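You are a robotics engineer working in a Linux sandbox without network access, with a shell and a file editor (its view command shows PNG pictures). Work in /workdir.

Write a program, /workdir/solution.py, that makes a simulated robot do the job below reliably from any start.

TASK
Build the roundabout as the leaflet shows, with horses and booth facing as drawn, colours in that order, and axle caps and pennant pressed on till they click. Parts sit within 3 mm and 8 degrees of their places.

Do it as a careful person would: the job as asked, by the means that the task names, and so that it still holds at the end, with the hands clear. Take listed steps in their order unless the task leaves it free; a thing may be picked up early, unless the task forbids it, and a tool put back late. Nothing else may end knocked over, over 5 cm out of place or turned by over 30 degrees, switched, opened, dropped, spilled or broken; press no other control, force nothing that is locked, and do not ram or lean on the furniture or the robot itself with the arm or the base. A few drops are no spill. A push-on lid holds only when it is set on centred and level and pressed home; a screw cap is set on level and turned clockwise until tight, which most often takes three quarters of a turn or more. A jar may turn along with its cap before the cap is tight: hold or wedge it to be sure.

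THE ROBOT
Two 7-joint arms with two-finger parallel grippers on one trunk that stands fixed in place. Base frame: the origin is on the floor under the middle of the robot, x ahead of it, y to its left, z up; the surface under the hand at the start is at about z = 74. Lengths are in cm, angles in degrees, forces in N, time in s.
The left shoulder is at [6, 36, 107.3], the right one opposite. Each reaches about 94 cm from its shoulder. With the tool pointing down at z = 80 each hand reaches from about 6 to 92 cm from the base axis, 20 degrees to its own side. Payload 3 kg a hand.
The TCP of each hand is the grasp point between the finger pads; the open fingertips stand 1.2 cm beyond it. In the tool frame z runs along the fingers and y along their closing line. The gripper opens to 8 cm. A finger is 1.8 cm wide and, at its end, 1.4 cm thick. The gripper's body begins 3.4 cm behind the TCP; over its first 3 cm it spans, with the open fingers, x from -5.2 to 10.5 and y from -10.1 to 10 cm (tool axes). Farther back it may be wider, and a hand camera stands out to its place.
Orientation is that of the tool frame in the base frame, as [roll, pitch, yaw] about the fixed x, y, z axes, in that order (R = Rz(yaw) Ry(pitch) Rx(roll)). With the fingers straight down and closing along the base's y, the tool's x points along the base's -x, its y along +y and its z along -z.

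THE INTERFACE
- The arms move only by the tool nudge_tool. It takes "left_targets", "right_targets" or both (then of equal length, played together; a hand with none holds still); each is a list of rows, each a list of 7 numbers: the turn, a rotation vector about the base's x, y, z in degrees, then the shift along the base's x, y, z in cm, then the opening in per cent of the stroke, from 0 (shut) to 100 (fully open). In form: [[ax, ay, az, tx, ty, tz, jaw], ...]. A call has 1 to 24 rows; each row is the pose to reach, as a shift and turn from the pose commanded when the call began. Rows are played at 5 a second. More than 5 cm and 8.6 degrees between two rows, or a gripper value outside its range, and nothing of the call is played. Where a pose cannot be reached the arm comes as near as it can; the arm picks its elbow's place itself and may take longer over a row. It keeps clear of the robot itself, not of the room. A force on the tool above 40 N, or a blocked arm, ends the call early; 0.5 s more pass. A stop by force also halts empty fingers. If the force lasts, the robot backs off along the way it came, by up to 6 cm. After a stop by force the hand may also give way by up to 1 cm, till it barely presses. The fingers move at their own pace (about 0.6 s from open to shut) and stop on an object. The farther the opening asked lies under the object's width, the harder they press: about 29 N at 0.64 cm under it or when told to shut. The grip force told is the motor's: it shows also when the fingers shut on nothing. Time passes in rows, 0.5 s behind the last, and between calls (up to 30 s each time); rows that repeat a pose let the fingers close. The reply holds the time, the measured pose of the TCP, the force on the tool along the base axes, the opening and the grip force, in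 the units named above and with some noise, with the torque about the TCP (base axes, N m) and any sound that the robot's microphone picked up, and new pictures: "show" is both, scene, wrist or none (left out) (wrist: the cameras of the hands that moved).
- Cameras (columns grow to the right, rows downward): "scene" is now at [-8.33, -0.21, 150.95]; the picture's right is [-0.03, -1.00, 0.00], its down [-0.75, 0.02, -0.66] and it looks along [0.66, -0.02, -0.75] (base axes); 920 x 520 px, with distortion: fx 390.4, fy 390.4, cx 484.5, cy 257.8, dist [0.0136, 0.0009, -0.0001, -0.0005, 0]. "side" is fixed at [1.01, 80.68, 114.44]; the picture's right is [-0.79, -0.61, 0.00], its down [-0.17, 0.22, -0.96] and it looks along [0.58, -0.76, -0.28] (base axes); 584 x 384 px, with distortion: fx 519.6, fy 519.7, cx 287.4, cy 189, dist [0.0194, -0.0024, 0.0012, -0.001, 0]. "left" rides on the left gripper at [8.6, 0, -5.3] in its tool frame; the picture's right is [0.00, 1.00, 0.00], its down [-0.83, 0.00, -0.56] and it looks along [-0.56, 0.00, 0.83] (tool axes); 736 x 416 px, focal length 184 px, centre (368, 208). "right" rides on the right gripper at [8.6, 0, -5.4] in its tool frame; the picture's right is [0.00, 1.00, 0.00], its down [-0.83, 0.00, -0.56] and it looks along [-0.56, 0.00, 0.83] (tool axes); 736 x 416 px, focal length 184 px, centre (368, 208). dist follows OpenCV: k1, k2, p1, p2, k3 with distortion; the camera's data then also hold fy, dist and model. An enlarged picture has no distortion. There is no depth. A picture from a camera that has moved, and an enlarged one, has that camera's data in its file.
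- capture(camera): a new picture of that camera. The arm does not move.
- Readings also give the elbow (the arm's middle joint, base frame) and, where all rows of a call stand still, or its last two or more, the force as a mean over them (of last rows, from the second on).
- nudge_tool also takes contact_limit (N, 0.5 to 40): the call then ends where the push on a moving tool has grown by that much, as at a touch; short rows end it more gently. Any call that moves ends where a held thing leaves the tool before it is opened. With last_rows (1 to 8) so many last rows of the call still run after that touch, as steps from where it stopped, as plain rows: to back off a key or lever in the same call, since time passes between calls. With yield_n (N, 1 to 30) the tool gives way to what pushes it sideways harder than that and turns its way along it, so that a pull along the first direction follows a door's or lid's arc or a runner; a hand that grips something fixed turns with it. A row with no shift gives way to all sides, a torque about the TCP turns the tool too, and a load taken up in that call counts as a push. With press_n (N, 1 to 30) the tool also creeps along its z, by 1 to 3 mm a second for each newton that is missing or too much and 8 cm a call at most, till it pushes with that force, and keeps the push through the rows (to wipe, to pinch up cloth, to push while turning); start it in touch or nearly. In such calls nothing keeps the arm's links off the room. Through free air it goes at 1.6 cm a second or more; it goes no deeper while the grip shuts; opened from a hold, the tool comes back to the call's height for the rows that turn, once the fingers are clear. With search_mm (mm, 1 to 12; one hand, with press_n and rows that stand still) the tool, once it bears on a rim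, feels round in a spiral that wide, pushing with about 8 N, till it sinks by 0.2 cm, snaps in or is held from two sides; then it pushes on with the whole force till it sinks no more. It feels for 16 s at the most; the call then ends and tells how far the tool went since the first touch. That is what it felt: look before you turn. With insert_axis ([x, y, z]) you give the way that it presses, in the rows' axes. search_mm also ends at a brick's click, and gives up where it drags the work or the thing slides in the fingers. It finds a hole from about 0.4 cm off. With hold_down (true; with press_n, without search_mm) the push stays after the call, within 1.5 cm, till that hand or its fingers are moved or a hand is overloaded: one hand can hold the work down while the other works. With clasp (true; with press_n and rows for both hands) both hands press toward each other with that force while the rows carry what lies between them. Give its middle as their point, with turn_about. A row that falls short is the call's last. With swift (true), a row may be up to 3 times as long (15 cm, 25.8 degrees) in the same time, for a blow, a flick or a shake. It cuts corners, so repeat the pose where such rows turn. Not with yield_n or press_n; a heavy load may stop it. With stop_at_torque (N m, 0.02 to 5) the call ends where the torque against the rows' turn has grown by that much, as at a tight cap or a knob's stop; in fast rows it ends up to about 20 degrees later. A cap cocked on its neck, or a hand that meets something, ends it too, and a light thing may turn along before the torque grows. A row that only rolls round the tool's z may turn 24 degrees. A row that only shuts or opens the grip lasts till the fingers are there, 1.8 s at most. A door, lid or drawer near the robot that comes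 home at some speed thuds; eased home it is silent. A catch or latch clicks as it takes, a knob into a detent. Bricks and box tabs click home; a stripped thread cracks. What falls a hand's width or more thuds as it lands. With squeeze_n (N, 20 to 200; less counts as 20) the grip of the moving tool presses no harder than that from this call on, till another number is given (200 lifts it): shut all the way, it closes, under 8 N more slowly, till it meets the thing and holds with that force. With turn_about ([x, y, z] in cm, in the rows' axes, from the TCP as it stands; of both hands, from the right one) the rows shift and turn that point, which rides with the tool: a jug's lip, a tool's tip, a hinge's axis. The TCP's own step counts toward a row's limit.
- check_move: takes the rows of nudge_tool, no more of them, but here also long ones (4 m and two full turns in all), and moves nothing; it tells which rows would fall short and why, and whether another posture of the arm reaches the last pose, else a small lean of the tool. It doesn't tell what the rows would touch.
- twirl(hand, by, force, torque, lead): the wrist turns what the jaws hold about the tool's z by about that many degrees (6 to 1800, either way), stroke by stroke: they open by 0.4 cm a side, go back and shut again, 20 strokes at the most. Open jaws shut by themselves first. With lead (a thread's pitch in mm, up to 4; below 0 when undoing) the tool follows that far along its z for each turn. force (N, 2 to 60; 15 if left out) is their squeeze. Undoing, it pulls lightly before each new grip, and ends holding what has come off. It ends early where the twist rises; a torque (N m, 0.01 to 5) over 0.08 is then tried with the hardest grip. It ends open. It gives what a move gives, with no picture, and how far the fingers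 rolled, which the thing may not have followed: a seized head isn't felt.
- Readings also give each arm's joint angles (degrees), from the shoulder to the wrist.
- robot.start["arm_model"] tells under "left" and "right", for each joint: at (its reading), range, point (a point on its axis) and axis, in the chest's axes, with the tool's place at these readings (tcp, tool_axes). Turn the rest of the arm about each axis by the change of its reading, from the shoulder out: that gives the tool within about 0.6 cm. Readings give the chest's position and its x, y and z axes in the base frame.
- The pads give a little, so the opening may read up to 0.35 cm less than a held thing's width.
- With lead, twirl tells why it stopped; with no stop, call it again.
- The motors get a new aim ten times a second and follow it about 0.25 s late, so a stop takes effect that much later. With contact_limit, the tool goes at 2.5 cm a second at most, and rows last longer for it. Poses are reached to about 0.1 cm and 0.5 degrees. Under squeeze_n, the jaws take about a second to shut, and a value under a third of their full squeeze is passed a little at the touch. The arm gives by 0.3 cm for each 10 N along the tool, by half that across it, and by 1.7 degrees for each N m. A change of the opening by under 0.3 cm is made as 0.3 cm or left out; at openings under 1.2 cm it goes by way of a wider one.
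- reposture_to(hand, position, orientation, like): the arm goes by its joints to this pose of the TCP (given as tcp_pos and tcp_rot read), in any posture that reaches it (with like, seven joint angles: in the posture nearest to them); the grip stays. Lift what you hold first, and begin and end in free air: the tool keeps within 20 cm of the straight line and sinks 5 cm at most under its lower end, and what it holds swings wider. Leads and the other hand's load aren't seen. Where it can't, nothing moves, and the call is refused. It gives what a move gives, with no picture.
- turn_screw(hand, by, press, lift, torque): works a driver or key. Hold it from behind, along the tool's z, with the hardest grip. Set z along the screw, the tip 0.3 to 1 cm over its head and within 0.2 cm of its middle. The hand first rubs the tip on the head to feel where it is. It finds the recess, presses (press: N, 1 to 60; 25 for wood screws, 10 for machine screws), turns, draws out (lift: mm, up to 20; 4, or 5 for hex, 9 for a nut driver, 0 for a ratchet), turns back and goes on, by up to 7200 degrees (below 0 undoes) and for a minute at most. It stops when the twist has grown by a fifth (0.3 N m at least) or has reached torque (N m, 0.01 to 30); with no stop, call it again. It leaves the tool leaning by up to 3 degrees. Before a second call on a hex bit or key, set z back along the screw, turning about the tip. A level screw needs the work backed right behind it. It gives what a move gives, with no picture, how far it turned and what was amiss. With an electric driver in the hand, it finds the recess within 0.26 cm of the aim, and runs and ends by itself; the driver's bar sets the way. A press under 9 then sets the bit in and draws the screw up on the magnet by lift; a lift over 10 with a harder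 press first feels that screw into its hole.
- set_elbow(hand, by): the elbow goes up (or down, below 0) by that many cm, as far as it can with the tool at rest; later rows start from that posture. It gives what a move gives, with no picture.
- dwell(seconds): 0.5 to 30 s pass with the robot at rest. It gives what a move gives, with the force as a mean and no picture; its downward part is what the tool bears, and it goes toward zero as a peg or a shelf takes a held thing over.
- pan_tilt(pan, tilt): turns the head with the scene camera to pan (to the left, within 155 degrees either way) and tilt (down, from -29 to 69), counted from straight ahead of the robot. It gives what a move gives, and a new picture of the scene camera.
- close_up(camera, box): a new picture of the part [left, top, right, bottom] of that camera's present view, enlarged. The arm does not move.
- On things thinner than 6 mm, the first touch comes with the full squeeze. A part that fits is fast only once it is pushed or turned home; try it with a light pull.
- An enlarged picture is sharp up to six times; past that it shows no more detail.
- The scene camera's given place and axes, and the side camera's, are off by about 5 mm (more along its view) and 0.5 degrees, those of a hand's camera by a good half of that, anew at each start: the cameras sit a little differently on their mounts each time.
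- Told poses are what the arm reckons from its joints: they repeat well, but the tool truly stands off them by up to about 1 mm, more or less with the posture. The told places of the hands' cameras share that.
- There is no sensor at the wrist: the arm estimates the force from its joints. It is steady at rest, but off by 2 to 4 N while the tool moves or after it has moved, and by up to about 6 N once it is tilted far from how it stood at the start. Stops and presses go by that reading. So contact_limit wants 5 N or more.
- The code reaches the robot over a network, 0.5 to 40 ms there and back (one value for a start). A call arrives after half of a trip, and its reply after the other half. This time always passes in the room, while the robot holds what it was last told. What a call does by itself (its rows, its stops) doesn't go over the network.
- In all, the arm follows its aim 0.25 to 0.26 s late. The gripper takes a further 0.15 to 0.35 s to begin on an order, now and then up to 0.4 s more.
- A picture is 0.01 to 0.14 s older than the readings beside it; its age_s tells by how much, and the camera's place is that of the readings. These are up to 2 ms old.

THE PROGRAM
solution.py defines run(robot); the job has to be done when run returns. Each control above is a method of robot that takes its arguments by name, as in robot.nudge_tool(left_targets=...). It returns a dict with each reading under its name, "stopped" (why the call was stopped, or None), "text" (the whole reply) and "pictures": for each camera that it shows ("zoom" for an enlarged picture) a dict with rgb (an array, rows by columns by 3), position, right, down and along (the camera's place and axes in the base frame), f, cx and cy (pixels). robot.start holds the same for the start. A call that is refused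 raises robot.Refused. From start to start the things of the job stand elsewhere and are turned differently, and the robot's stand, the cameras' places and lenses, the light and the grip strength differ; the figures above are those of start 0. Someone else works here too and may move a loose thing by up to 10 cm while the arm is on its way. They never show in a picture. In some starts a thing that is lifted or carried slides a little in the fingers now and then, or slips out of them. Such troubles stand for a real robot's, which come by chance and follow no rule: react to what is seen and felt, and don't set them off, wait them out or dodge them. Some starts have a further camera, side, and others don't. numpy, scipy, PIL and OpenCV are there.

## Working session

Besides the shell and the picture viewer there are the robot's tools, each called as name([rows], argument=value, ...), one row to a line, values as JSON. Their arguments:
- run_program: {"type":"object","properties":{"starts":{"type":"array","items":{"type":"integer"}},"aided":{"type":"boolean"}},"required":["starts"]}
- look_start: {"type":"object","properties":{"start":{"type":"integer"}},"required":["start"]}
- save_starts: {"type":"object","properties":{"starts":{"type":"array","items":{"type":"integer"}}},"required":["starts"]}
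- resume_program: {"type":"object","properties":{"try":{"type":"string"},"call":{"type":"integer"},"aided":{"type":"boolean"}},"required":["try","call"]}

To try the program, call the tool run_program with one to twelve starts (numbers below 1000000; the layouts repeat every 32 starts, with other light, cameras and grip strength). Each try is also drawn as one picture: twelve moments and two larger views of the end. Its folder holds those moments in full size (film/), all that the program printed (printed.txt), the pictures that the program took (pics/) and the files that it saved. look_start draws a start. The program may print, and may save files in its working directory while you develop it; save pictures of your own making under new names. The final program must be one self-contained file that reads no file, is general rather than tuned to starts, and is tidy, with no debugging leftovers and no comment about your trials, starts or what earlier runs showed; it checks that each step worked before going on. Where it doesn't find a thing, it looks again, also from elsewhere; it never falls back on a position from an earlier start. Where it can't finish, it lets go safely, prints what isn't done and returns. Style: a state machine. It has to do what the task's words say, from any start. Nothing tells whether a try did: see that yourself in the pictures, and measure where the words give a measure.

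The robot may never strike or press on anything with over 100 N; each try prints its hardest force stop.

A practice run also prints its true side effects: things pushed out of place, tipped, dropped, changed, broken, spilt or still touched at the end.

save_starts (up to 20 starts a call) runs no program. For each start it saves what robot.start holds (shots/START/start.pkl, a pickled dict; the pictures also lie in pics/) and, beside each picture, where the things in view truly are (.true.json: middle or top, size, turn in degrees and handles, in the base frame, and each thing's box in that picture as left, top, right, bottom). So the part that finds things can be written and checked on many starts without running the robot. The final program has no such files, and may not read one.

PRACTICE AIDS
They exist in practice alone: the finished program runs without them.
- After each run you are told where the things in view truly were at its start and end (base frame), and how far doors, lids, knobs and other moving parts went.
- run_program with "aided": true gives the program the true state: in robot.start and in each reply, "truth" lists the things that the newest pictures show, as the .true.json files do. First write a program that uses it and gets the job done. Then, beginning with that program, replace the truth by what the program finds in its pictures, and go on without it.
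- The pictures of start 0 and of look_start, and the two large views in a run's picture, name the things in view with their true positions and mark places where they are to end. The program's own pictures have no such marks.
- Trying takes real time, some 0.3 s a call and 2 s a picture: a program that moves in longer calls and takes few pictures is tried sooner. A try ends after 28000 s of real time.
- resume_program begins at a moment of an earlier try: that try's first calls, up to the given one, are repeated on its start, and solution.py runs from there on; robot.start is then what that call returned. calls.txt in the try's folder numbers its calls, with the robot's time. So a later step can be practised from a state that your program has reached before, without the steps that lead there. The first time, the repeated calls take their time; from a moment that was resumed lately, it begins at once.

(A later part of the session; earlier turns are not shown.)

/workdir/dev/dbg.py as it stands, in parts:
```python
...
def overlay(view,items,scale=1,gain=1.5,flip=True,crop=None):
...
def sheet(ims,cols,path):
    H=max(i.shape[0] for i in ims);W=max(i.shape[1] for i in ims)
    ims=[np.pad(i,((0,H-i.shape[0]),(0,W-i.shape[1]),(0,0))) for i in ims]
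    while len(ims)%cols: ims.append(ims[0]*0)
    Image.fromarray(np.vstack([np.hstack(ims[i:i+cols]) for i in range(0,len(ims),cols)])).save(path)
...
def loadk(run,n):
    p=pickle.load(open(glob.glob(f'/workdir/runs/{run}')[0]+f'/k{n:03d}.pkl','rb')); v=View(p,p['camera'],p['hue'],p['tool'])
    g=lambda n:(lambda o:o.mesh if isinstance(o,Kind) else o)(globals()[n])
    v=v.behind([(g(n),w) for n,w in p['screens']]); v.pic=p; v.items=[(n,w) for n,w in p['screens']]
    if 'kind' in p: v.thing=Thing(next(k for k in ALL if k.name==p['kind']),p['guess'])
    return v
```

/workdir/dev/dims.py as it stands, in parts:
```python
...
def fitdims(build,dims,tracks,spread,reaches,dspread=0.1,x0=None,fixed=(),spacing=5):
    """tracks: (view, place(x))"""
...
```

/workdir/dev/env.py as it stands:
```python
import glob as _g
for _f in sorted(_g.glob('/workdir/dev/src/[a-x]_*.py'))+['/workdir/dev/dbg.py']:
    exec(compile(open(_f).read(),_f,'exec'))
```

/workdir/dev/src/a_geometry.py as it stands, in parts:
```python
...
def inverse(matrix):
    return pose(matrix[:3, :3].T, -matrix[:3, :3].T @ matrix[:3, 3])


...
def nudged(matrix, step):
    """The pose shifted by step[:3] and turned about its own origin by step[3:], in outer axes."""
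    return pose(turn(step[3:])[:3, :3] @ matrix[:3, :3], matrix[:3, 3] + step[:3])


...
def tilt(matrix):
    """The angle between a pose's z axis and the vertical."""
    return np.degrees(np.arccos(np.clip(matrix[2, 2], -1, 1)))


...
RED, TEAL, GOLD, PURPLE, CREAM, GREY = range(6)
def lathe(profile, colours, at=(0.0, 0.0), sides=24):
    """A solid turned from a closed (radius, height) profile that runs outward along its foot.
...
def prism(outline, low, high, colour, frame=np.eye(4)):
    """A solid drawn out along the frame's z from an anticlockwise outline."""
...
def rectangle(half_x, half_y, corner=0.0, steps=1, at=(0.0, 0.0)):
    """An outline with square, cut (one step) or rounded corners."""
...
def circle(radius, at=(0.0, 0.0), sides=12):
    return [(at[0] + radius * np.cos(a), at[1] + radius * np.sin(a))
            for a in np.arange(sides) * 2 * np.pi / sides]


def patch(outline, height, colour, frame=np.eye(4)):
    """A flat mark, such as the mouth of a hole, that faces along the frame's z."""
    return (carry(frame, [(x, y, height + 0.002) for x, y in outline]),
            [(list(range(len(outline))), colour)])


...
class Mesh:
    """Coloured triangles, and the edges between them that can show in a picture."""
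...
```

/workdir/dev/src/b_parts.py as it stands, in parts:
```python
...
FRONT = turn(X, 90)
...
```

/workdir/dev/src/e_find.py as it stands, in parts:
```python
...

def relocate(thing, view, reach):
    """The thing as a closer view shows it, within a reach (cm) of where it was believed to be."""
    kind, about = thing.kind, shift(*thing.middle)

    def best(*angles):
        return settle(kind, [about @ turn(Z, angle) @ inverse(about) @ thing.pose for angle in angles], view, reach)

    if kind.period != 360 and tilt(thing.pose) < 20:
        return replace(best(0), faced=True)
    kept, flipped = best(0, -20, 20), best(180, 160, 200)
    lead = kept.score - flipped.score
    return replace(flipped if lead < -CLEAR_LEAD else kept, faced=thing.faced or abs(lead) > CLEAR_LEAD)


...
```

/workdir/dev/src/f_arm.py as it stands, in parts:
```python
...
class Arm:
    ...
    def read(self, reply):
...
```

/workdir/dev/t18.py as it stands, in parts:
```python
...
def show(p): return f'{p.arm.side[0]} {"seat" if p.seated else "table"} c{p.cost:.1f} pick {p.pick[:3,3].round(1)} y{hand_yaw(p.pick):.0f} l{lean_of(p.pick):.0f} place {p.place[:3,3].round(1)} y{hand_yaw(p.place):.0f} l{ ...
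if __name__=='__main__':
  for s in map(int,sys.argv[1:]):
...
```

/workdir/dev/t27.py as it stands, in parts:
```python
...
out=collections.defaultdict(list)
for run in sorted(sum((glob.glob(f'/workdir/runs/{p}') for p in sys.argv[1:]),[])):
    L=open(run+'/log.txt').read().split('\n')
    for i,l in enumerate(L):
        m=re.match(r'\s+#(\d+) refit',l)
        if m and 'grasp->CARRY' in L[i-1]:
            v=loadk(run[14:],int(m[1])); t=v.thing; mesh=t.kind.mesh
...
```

```bash
cd /workdir/dev; cat > t28.py <<'E'
from dims import *
import re
def views(key,pats=('020*','021*'),most=24):
    out=[]
    for run in sorted(sum((glob.glob(f'/workdir/runs/{p}') for p in pats),[])):
        L=open(run+'/log.txt').read().split('\n')
        for i,l in enumerate(L):
            m=re.match(r'\s+#(\d+) (refit|relocate) (.*?) ([\d.]+) moved',l)
            if m and key in m[3] and float(m[4])>.72:
                first=m[2]=='refit' and 'grasp->CARRY' in L[i-1]
                if first or m[2]=='relocate':
                    v=loadk(run[14:],int(m[1])); T=v.pic['guess' if first else 'found']
                    if tilt(T)<3 and (first or T[2,3]<74.2): out.append((v,T,(.015,.015,.015,0,0,1) if first else (.1,.1,.015,0,0,2)))
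    return out[::max(1,len(out)//most)]
def go(build,dims,vs,fixed=(),dspread=.05):
    tracks=[(v,(lambda x,i=i,b=inverse(v.camera),T=T:b@nudged(T,x[6*i:6*i+6]))) for i,(v,T,s) in enumerate(vs)]
    return fitdims(build,dims,tracks,np.concatenate([s for v,T,s in vs]),(5,4,3,2,2),dspread,fixed=fixed,spacing=8)
if __name__=='__main__':
    go(lambda R,z1,z2,c,P,hr,hx,h1,hr2,h2,b:Mesh(lathe([(b,z1),(R-c,z1),(R,z1+c),(R,z2-c),(R-c,z2),(b,z2)],RED,sides=48),lathe([(.25,0),(P,0),(P,z1),(.25,z1)],GREY),lathe([(0,z2),(hr,z2),(hr,h1),(hr2,h2),(0,h2)],GREY,(hx,0),16)),
       dict(R=1.8,z1=.88,z2=1.07,c=.02,P=1.26,hr=.345,hx=1.345,h1=2.88,hr2=.25,h2=2.98,b=.25),views('crank'))
    go(lambda r,c,h1,r2,h2:Mesh(lathe([(0,.85),(.24,.85),(.24,0),(r-c,0),(r,c),(r,h1),(r2,h2),(0,h2)],TEAL)),dict(r=.65,c=.03,h1=.93,r2=.5,h2=1.1),views('cap'))
    go(lambda r,b,h,c,c0:Mesh(lathe([(b,0),(r-c0,0),(r,c0),(r,h-c),(r-c,h),(b,h)],GREY)),dict(r=.9,b=.35,h=.8,c=.045,c0=.02),views('collar'))
    body=[(-1.48, 1.21), (-1.3, 1.19), (-0.81, 1.92), (0.62, 1.93), (1.12, 1.62), (1.0, 1.29),(1.22, 1.2), (1.39, 1.69), (1.01, 2.08), (1.12, 2.9), (1.52, 2.7), (1.68, 2.81),(1.14, 3.53), (1.05, 3.84), (0.85, 3.55), (0.28, 2.74), (-0.74, 2.73), (-1.24, 2.62),(-1.62, 2.73), (-1.69, 1.99), (-1.35, 2.5), (-1.16, 2.04)]
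    d={f'{a}{i}':p[k] for i,p in enumerate(body) for k,a in enumerate('xz')}
    def horse(px,py,pc,ph,t,sx,sz,sw,sh,st,**o):
        return Mesh(prism(rectangle(px,py,pc),0,ph,CREAM),*(patch(circle(0.185,(x,0)),ph,GREY) for x in(-.9,.9)),prism(circle(.187),ph,1.92,GOLD),prism([(o[f'x{i}'],o[f'z{i}']) for i in range(22)],-t,t,RED,FRONT),prism(rectangle(sw,sh,.1,at=(sx,sz)),-st,st,GOLD,FRONT))
    vs=views('horse',most=40); r,x=go(horse,dict(px=1.505,py=.705,pc=.305,ph=.75,t=.495,sx=-.21,sz=2.55,sw=.39,sh=.355,st=.53,**d),vs)
    m=horse(**r); sheet([overlay(v,[(m,nudged(T,x[6*i:6*i+6]))],1,1.3,crop=250) for i,(v,T,s) in enumerate(vs)][::4][:12],6,'s1.png')
E
python t28.py
```

```text
R=1.800(±0.002), z1=0.874(±0.008), z2=1.067(±0.007), c=0.046(±0.002), P=1.266(±0.008), hr=0.344(±0.002), hx=1.354(±0.004), h1=2.863(±0.008), hr2=0.250(±0.004), h2=2.968(±0.008), b=0.247(±0.004)  rms 0.33
r=0.653(±0.001), c=0.044(±0.008), h1=0.943(±0.007), r2=0.503(±0.001), h2=1.099(±0.007)  rms 0.27
r=0.862(±0.002), b=0.352(±0.001), h=0.844(±0.014), c=0.000(±0.001), c0=-0.083(±0.004)  rms 0.28
px=1.510(±0.002), py=0.704(±0.001), pc=0.302(±0.002), ph=0.768(±0.005), t=0.498(±0.001), sx=-0.205(±0.002), sz=2.569(±0.007), sw=0.385(±0.001), sh=0.349(±0.007), st=0.532(±0.002), x0=-1.500(±0.007), z0=1.175(±0.006), x1=-1.341(±0.033), z1=1.225(±0.040), x2=-0.826(±0.023), z2=1.938(±0.017), x3=0.614(±0.035), z3=1.942(±0.015), x4=1.112(±0.039), z4=1.622(±0.031), x5=0.982(±0.017), z5=1.306(±0.038), x6=1.226(±0.021), z6=1.208(±0.031), x7=1.396(±0.007), z7=1.718(±0.011), x8=1.015(±0.014), z8=2.080(±0.016), x9=1.098(±0.016), z9=2.921(±0.023), x10=1.520(±0.022), z10=2.737(±0.016), x11=1.703(±0.002), z11=2.873(±0.006), x12=1.150(±0.021), z12=3.535(±0.032), x13=1.049(±0.002), z13=3.868(±0.004), x14=0.898(±0.023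), z14=3.518(±0.033), x15=0.300(±0.002), z15=2.819(±0.005), x16=-0.750(±0.048), z16=2.759(±0.016), x17=-1.249(±0.036), z17=2.649(±0.015), x18=-1.610(±0.002), z18=2.767(±0.004), x19=-1.705(±0.004), z19=1.958(±0.006), x20=-1.364(±0.019), z20=2.524(±0.031), x21=-1.127(±0.015), z21=2.011(±0.029)  rms 0.36
```

View /workdir/dev/s1.png

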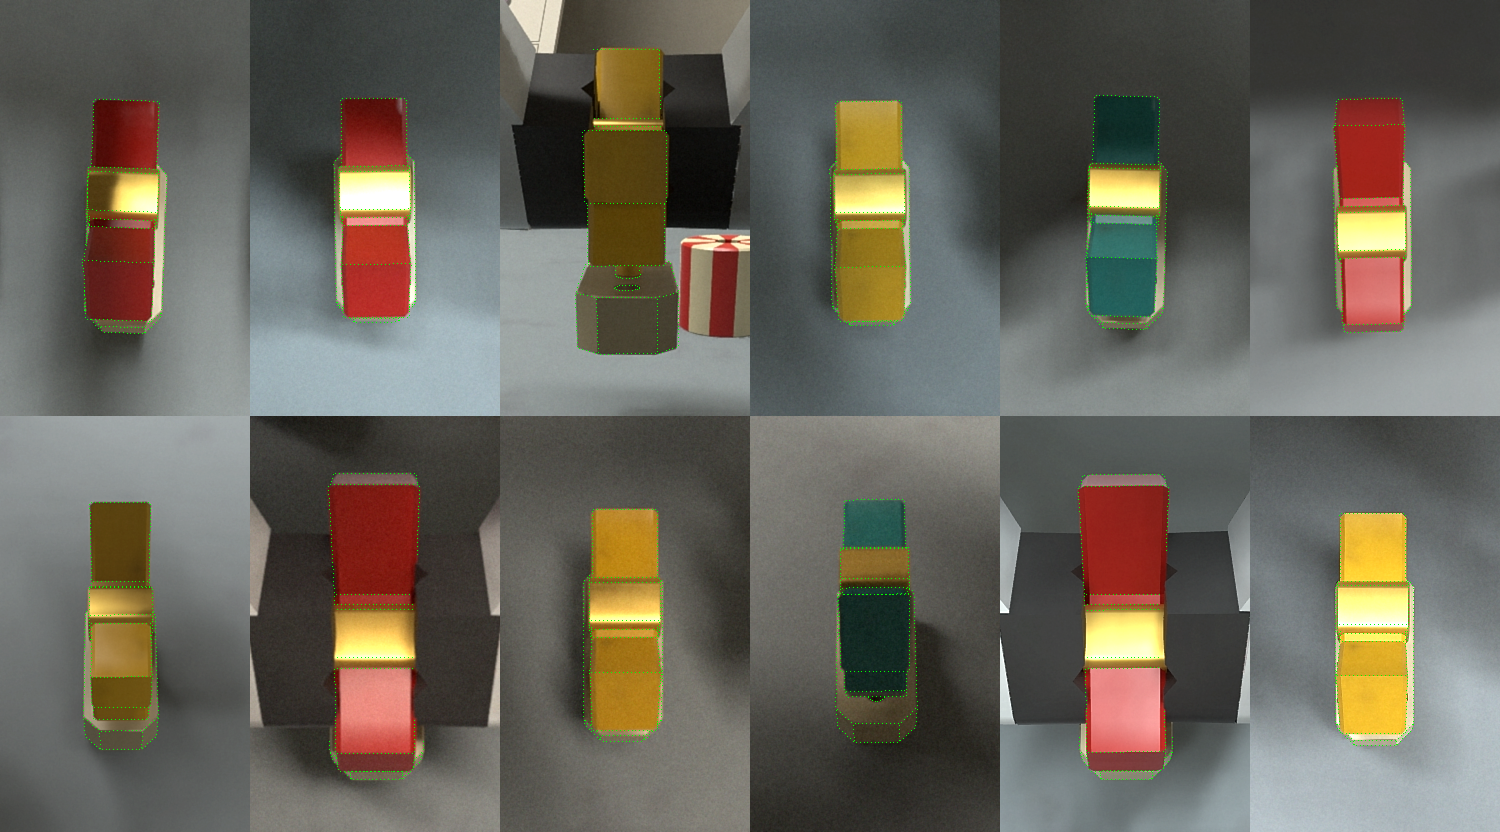

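```bash
cd /workdir/dev; wc -l src/*; cat build.sh; cat src/a_geometry.py src/b_parts.py
```

```text
  218 src/a_geometry.py
  203 src/b_parts.py
  266 src/c_fit.py
   23 src/d_scene.py
  214 src/e_find.py
  168 src/f_arm.py
   72 src/g_relief.py
  292 src/h_plan.py
  456 src/j_job.py
 1912 total
#!/bin/bash
# usage: build.sh [extra files...]
cd /workdir/dev; cat src/[a-x]_*.py "$@" > ../solution.py
import collections
import copy
import functools
import itertools
from dataclasses import dataclass, replace
from enum import Enum, auto
from typing import NamedTuple

import cv2
import numpy as np
from scipy.optimize import least_squares
from scipy.spatial.transform import Rotation

X, Y, Z = np.eye(3)


# ---------------------------------------------------------------------------------------------
# Poses (4 x 4 matrices; cm and degrees)
# ---------------------------------------------------------------------------------------------

def pose(rotation, position):
    matrix = np.eye(4)
    matrix[:3, :3], matrix[:3, 3] = rotation, position
    return matrix


def shift(x=0.0, y=0.0, z=0.0):
    return pose(np.eye(3), (x, y, z))


def turn(axis, degrees=1.0):
    return pose(cv2.Rodrigues(np.radians(np.asarray(axis, float) * degrees))[0], (0, 0, 0))


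def inverse(matrix):
    return pose(matrix[:3, :3].T, -matrix[:3, :3].T @ matrix[:3, 3])


def carry(matrix, points):
    return np.asarray(points) @ matrix[:3, :3].T + matrix[:3, 3]


def nudged(matrix, step):
    """The pose shifted by step[:3] and turned about its own origin by step[3:], in outer axes."""
    return pose(turn(step[3:])[:3, :3] @ matrix[:3, :3], matrix[:3, 3] + step[:3])


def difference(start, end):
    """The step that nudges the one pose into the other."""
    spin = Rotation.from_matrix(end[:3, :3] @ start[:3, :3].T).as_rotvec(degrees=True)
    return np.concatenate([end[:3, 3] - start[:3, 3], spin])


def distance(start, end):
    """How far apart two poses are, ten degrees counting as a centimetre."""
    return length(difference(start, end) * (1, 1, 1, 0.1, 0.1, 0.1))


def raised(matrix, rise):
    return shift(z=rise) @ matrix


def length(vector):
    return np.linalg.norm(vector, axis=-1)


def unit(vector):
    return vector / np.maximum(length(vector), 1e-12)[..., None]


def heading(vector):
    return np.degrees(np.arctan2(vector[1], vector[0]))


def wrapped(degrees, period=360.0):
    return (degrees + period / 2) % period - period / 2


def tilt(matrix):
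    """The angle between a pose's z axis and the vertical."""
    return np.degrees(np.arccos(np.clip(matrix[2, 2], -1, 1)))


# ---------------------------------------------------------------------------------------------
# Meshes
# ---------------------------------------------------------------------------------------------

RED, TEAL, GOLD, PURPLE, CREAM, GREY = range(6)


def lathe(profile, colours, at=(0.0, 0.0), sides=24):
    """A solid turned from a closed (radius, height) profile that runs outward along its foot.

    There is one colour for all, or one for each stretch of the profile; a tuple gives stripes."""
    angles = np.arange(sides) * 2 * np.pi / sides
    vertices = [(at[0] + max(r, 1e-3) * np.cos(a), at[1] + max(r, 1e-3) * np.sin(a), z)
                for r, z in profile for a in angles]
    faces = []
    for low in range(len(profile)):
        high = (low + 1) % len(profile)
        colour = colours[low] if isinstance(colours, list) else colours
        stripes = colour if isinstance(colour, tuple) else (colour,)
        for side in range(sides):
            following = (side + 1) % sides
            corners = [low * sides + side, low * sides + following,
                       high * sides + following, high * sides + side]
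            faces.append((corners, stripes[side * len(stripes) // sides]))
    return np.array(vertices), faces


def prism(outline, low, high, colour, frame=np.eye(4)):
    """A solid drawn out along the frame's z from an anticlockwise outline."""
    count = len(outline)
    vertices = carry(frame, [(x, y, z) for z in (low, high) for x, y in outline])
    faces = [(list(range(count))[::-1], colour), (list(range(count, 2 * count)), colour)]
    faces += [([i, (i + 1) % count, count + (i + 1) % count, count + i], colour)
              for i in range(count)]
    return vertices, faces


def rectangle(half_x, half_y, corner=0.0, steps=1, at=(0.0, 0.0)):
    """An outline with square, cut (one step) or rounded corners."""
    angles = np.linspace(0, np.pi / 2, steps + 1) if corner else [0.0]
    return [(at[0] + sx * (half_x - corner) + corner * np.cos(a + quarter * np.pi / 2),
             at[1] + sy * (half_y - corner) + corner * np.sin(a + quarter * np.pi / 2))
            for quarter, (sx, sy) in enumerate(((1, 1), (-1, 1), (-1, -1), (1, -1)))
            for a in angles]


def circle(radius, at=(0.0, 0.0), sides=12):
    return [(at[0] + radius * np.cos(a), at[1] + radius * np.sin(a))
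            for a in np.arange(sides) * 2 * np.pi / sides]


def patch(outline, height, colour, frame=np.eye(4)):
    """A flat mark, such as the mouth of a hole, that faces along the frame's z."""
    return (carry(frame, [(x, y, height + 0.002) for x, y in outline]),
            [(list(range(len(outline))), colour)])


def triangulate(points, normal):
    """Index triples that fill a flat polygon, by clipping its ears."""
    left, triangles = list(range(len(points))), []
    while len(left) > 4 or (len(left) == 4 and len(points) > 4):
        for k in range(len(left)):
            ear = [left[k - 1], left[k], left[(k + 1) % len(left)]]
            corners = points[ear]
            inward = np.cross(normal, np.roll(corners, -1, axis=0) - corners)
            others = points[[i for i in left if i not in ear]]
            inside = (((others[:, None] - corners) * inward).sum(-1) > 0).all(1)
            if (corners[2] - corners[0]) @ inward[0] > 0 and not inside.any():
                break
        triangles.append(ear)
        left.pop(k)
    return triangles + [[left[0], left[i], left[i + 1]] for i in range(1, len(left) - 1)]


class Mesh:
    """Coloured triangles, and the edges between them that can show in a picture."""

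    def __init__(self, *solids):
        triangles, colours, edges = [], [], []
        for vertices, faces in solids:
            sides = {}
            for corners, colour in faces:
                points = vertices[corners]
                normal = unit(np.cross(points, np.roll(points, -1, axis=0)).sum(0))
                for triple in triangulate(points, normal):
                    triangles.append(points[triple])
                    colours.append(colour)
                for pair in zip(corners, corners[1:] + corners[:1]):
                    sides.setdefault(tuple(sorted(pair)), []).append((normal, colour))
            for (a, b), meeting in sides.items():
                (first, colour), (second, other) = meeting[0], meeting[-1]
                sharp = len(meeting) == 1 or colour != other or first @ second < 0.8
                edges.append(np.concatenate([vertices[a], vertices[b], first, second, [sharp]]))
        triangles, edges = np.array(triangles), np.array(edges)
        areas = length(np.cross(triangles[:, 1] - triangles[:, 0], triangles[:, 2] - triangles[:, 0]))
        self.triangles, self.colours = triangles[areas > 1e-3], np.array(colours)[areas > 1e-3]
        self.starts, self.ends = edges[:, 0:3], edges[:, 3:6]
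        self.normals, self.sharp = (edges[:, 6:9], edges[:, 9:12]), edges[:, 12] > 0
        self.vertices = np.unique(self.triangles.reshape(-1, 3).round(3), axis=0)
        self.middle = (self.vertices.min(0) + self.vertices.max(0)) / 2
        self.radius = length(self.vertices - self.middle).max()

    @functools.cache
    def points(self, spacing):
        """Points all over the surface, about so far apart."""
        cloud = []
        for corners in self.triangles:
            sides = length(corners - np.roll(corners, 1, axis=0))
            apex, left, right = np.roll(corners, -sides.argmin() - 1, axis=0)
            out, over = np.meshgrid(*(np.linspace(0, 1, int(side / spacing) + 2)
                                      for side in (sides.max(), sides.min())))
            cloud.append(apex + out.reshape(-1, 1) * (left - apex + over.reshape(-1, 1) * (right - left)))
        cloud = np.concatenate([self.vertices, *cloud])
        cloud = cloud[np.argsort(-length(cloud - self.middle), kind="stable")]
        return cloud[np.unique(np.floor(cloud / spacing), axis=0, return_index=True)[1]]


def cast(triangles, rays):
    """Along each ray from the origin: how many ray lengths to the first triangle, and which."""
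    a, b, c = triangles.transpose(1, 0, 2)
    normals = np.cross(b - a, c - a)
    offsets = (normals * a).sum(1)
    facing = np.flatnonzero(offsets < 0)
    depth, which = np.full(len(rays), np.inf), np.full(len(rays), -1)
    a, b, c = a[facing], b[facing], c[facing]
    single = rays.astype(np.float32)
    inside = np.ones((len(rays), len(facing)), bool)
    for first, second in ((a, b), (b, c), (c, a)):
        inside &= single @ np.cross(first, second).astype(np.float32).T <= 0
    ray, face = np.nonzero(inside)
    face = facing[face]
    reach = offsets[face] / np.minimum((normals[face] * rays[ray]).sum(1), -1e-12)
    order = np.argsort(-reach)
    depth[ray[order]], which[ray[order]] = reach[order], face[order]
    return depth, which


# ---------------------------------------------------------------------------------------------
# The kit. A part's origin is the middle of its foot. The base's origin is the foot of the mast,
# with x to the right and y to the back as the leaflet draws it.
# ---------------------------------------------------------------------------------------------

TABLE_HEIGHT = 74.0
PLATE_HEIGHT, MAST_HEIGHT, AXLE_HEIGHT, PIN_HEIGHT = 2.0, 13.0, 2.8, 0.9
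IDLER_AXLE, CRANK_AXLE, BOOTH_PLACE = (5.5, 0.0), (8.6, 0.0), (8.3, 4.4)
DECK_FLOOR, HORSE_RING = 0.2, 4.6
FRONT = turn(X, 90)


def polar(radius, degrees):
    return radius * np.cos(np.radians(degrees)), radius * np.sin(np.radians(degrees))


def hub(radius, bore, low, high, colour=GOLD, at=(0.0, 0.0)):
    return lathe([(bore, low), (radius, low), (radius, high - 0.045), (radius - 0.045, high),
                  (bore, high)], colour, at)


def pin(radius, low, high, at, colour=GREY):
    return lathe([(0, low), (radius, low), (radius, high - 0.17), (radius / 2, high), (0, high)],
                 colour, at, 12)


def base_mesh():
    outline = rectangle(8.69, 6.0, 0.5, 3, at=(1.7, 0.0))
    holes = [(1.7 + 1.27 * i, 1.27 * j) for i in range(-6, 7) for j in range(-4, 5)
             if j or i not in (-2, -1, 3, 5, 6)]
    return Mesh(prism(outline, -PLATE_HEIGHT, -0.004, GREY), patch(outline, -0.004, PURPLE),
                *(patch(circle(0.21, at, 10), 0, GREY) for at in holes),
                pin(0.3, 0, MAST_HEIGHT, (0, 0)),
                *(hub(0.49, 0.2, 0, 0.78, at=at) for at in (IDLER_AXLE, CRANK_AXLE)),
                *(pin(0.2, 0.78, AXLE_HEIGHT, at) for at in (IDLER_AXLE, CRANK_AXLE)),
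                *(pin(0.2, 0, PIN_HEIGHT, np.add(BOOTH_PLACE, (x, 0))) for x in (-0.8, 0.8)))


def gear_mesh(radius, hub_radius, bore, height, holes, hole_radius, hole_ring):
    disc = lathe([(hub_radius, 0), (radius, 0), (radius, 0.24), (hub_radius, 0.24)], GOLD, sides=36)
    return Mesh(disc, hub(hub_radius, bore, 0, height),
                *(patch(circle(hole_radius, polar(hole_ring, 360 * k / holes), 16), 0.24, GREY)
                  for k in range(holes)))


def deck_mesh():
    floor = lathe([(1.1, 0), (6.2, 0), (6.2, DECK_FLOOR), (5.89, DECK_FLOOR), (1.1, DECK_FLOOR)],
                  [PURPLE, PURPLE, PURPLE, CREAM, CREAM], sides=60)
    pins = [carry(turn(Z, 60 * k), (x, -HORSE_RING, 0))[:2] for k in range(6) for x in (-0.9, 0.9)]
    return Mesh(floor, hub(1.1, 0.35, 0, 2.0), *(pin(0.15, DECK_FLOOR, PIN_HEIGHT, at) for at in pins),
                *(patch(circle(0.22, polar(2.54, 30 * k), 10), DECK_FLOOR, GREY) for k in range(12)))


def horse_mesh(colour):
    body = [(-1.48, 1.21), (-1.3, 1.19), (-0.81, 1.92), (0.62, 1.93), (1.12, 1.62), (1.0, 1.29),
            (1.22, 1.2), (1.39, 1.69), (1.01, 2.08), (1.12, 2.9), (1.52, 2.7), (1.68, 2.81),
            (1.14, 3.53), (1.05, 3.84), (0.85, 3.55), (0.28, 2.74), (-0.74, 2.73), (-1.24, 2.62),
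            (-1.62, 2.73), (-1.69, 1.99), (-1.35, 2.5), (-1.16, 2.04)]
    saddle = rectangle(0.39, 0.355, 0.1, at=(-0.21, 2.55))
    return Mesh(prism(rectangle(1.505, 0.705, 0.305), 0, 0.75, CREAM),
                *(patch(circle(0.185, (x, 0)), 0.75, GREY) for x in (-0.9, 0.9)),
                prism(circle(0.187), 0.75, 1.92, GOLD), prism(body, -0.495, 0.495, colour, FRONT),
                prism(saddle, -0.53, 0.53, GOLD, FRONT))


def booth_mesh():
    return Mesh(prism(rectangle(1.4, 1.0, 0.1), 0, 3.2, CREAM),
                prism([(-1.5, 3.2), (1.5, 3.2), (0, 4.28)], -1.1, 1.1, RED, FRONT),
                patch(rectangle(0.95, 0.54, 0.25, 2, at=(0, 2.17)), 1.0, GREY, FRONT),
                patch(rectangle(1.0, 0.44, at=(0, 0.86)), 1.0, RED, FRONT))


def crank_mesh():
    return Mesh(lathe([(0.25, 0.88), (1.8, 0.88), (1.8, 1.07), (0.25, 1.07)], RED, sides=32),
                lathe([(0.25, 0), (1.26, 0), (1.26, 0.88), (0.25, 0.88)], GREY),
                lathe([(0, 1.07), (0.345, 1.07), (0.345, 2.88), (0.25, 2.98), (0, 2.98)], GREY, (1.345, 0), 16))


def drum_mesh(colour):
    return Mesh(lathe([(0.33, 0), (1.2, 0), (1.2, 2.19), (0.33, 2.19)], (colour, CREAM) * 6))


def canopy_mesh():
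    return Mesh(lathe([(0.9, 0), (5.71, 0), (5.71, 0.57), (0.9, 1.8)], (RED, CREAM) * 8, sides=48),
                hub(0.9, 0.34, 1.6, 2.65))


def cap_mesh():
    return Mesh(lathe([(0, 0.85), (0.24, 0.85), (0.24, 0), (0.65, 0), (0.65, 0.93), (0.5, 1.1), (0, 1.1)], TEAL))


def pennant_mesh():
    knob = [(0, 0.83), (0.35, 0.83), (0.35, 0), (0.65, 0), (0.7, 0.05), (0.7, 0.96), (0.57, 1.1), (0, 1.1)]
    return Mesh(lathe(knob, GOLD), lathe([(0, 1.1), (0.13, 1.1), (0.13, 3.66), (0.07, 3.72), (0, 3.72)], GOLD, sides=12),
                prism([(0.12, 2.55), (1.7, 3.11), (0.12, 3.63)], -0.02, 0.02, TEAL, FRONT))


class Pinch(NamedTuple):
    """Where the fingers can hold a part."""
    point: tuple
    closing: tuple
    width: float
    cost: float = 0.0


@dataclass(eq=False)
class Kind:
    """A kind of part: its looks, the ways it can lie and the ways it can be held."""
    name: str
    mesh: Mesh
    colour: int             # the colour that it is first looked for by
    patch_size: tuple       # between what widths (cm) a square of that patch's area lies
    period: float           # the turn after which it looks the same; 0 for any turn
    pinches: list
    downs: tuple = ()       # its own directions, other than its foot, that can point down at rest

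    def rests(self):
        """Its poses on a level top: upright first."""
        rests = [np.eye(4)]
        for down in self.downs:
            lying = pose(Rotation.align_vectors([-Z], [unit(np.array(down, float))])[0].as_matrix(), (0, 0, 0))
            rests.append(shift(z=-carry(lying, self.mesh.vertices)[:, 2].min()) @ lying)
        return rests


def round_pinches(height, width, angles=range(0, 180, 15)):
    return [Pinch((0, 0, height), (*polar(1, angle), 0), width) for angle in angles]


def horse_kind(name, colour):
    return Kind(name, horse_mesh(colour), colour, (0.8, 3.2), 360,
                [Pinch((-0.1, 0, 2.4), Y, 1.05), Pinch((0, 0, 2.6), X, 3.35, cost=4.0)],
                ((0, 1, 0.08), (0, -1, 0.08)))


def drum_kind(name, colour):
    return Kind(name, drum_mesh(colour), colour, (0.7, 3.0), 60, round_pinches(1.45, 2.4), (X,))


BASE = base_mesh()
BOOTH = Kind("pay booth", booth_mesh(), RED, (1.0, 4.0), 360, [Pinch((0, 0, 1.85), Y, 2.0), Pinch((0, 0, 1.85), X, 2.8)],
             ((0, 1, -0.03), (0, -1, -0.03), (1, 0, -0.03), (-1, 0, -0.03)))
COLLAR = Kind("thrust collar", Mesh(hub(0.9, 0.35, 0, 0.8, GREY)), GREY, (0.2, 1.8), 0, round_pinches(0.55, 1.8), (X,))
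GEAR = Kind("large gear", gear_mesh(3.54, 0.9, 0.35, 2.4, 6, 0.715, 2.165), GOLD, (3.5, 7.0), 60, round_pinches(1.7, 1.8))
IDLER = Kind("idler gear", gear_mesh(1.82, 0.65, 0.24, 1.1, 4, 0.373, 1.14), GOLD, (1.6, 4.2), 90, round_pinches(0.8, 1.3))
CRANK = Kind("crank wheel", crank_mesh(), RED, (1.6, 4.0), 360, round_pinches(0.97, 3.6))
CAP = Kind("axle cap", cap_mesh(), TEAL, (0.7, 2.0), 0, round_pinches(0.6, 1.3), (X, Z))
DECK = Kind("deck", deck_mesh(), GOLD, (1.5, 3.5), 60, round_pinches(1.4, 2.2))
RED_HORSE = horse_kind("red horse", RED)
TEAL_HORSE = horse_kind("teal horse", TEAL)
YELLOW_HORSE = horse_kind("yellow horse", GOLD)
PURPLE_DRUM = drum_kind("purple drum", PURPLE)
RED_DRUM = drum_kind("red drum", RED)
CANOPY = Kind("canopy", canopy_mesh(), GOLD, (0.9, 2.6), 45, round_pinches(2.35, 1.8))
PENNANT = Kind("pennant", pennant_mesh(), GOLD, (0.8, 2.2), 360, round_pinches(0.55, 1.4, (-21, 0, 21, 75, 90, 105)),
               ((0.36, 0.93, 0), (0.36, -0.93, 0)))


@dataclass(eq=False)
class Seat:
    """A part's place in the base's frame."""
    kind: Kind
    pose: np.ndarray
    entry: float            # the height of the tip of the pin that it goes on
    fall: float = 0.15      # how far it may slide down after it is let go
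    pressed: bool = False
    on_deck: bool = False

    @property
    def on_mast(self):
        return self.entry == MAST_HEIGHT


DECK_HEIGHT = 3.2


def mast_seat(kind, height):
    return Seat(kind, shift(z=height), MAST_HEIGHT, fall=3.0)


def horse_seat(kind, slot):
    where = turn(Z, 60 * slot) @ shift(0, -HORSE_RING, DECK_HEIGHT + DECK_FLOOR)
    return Seat(kind, where, DECK_HEIGHT + PIN_HEIGHT, on_deck=True)


# The leaflet's steps, in their order. The slots count anticlockwise from the front of the deck.
SEATS = [
    Seat(BOOTH, shift(*BOOTH_PLACE), PIN_HEIGHT), mast_seat(COLLAR, 0.0),
    mast_seat(GEAR, 0.8), Seat(IDLER, shift(*IDLER_AXLE, 0.8), AXLE_HEIGHT, fall=0.5),
    Seat(CRANK, shift(*CRANK_AXLE, 0.8), AXLE_HEIGHT, fall=0.5),
    *(Seat(CAP, shift(*axle, 1.92), AXLE_HEIGHT, fall=0.0, pressed=True) for axle in (IDLER_AXLE, CRANK_AXLE)),
    mast_seat(DECK, DECK_HEIGHT),
    horse_seat(RED_HORSE, 3), horse_seat(RED_HORSE, 0),
    horse_seat(YELLOW_HORSE, 2), horse_seat(YELLOW_HORSE, 5),
    horse_seat(TEAL_HORSE, 4), horse_seat(TEAL_HORSE, 1),
    mast_seat(PURPLE_DRUM, 5.2), mast_seat(RED_DRUM, 7.4),
    mast_seat(CANOPY, 9.6),
    Seat(PENNANT, shift(z=12.25), MAST_HEIGHT, fall=0.0, pressed=True),
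]
DECK_SEAT = next(seat for seat in SEATS if seat.kind is DECK)
```

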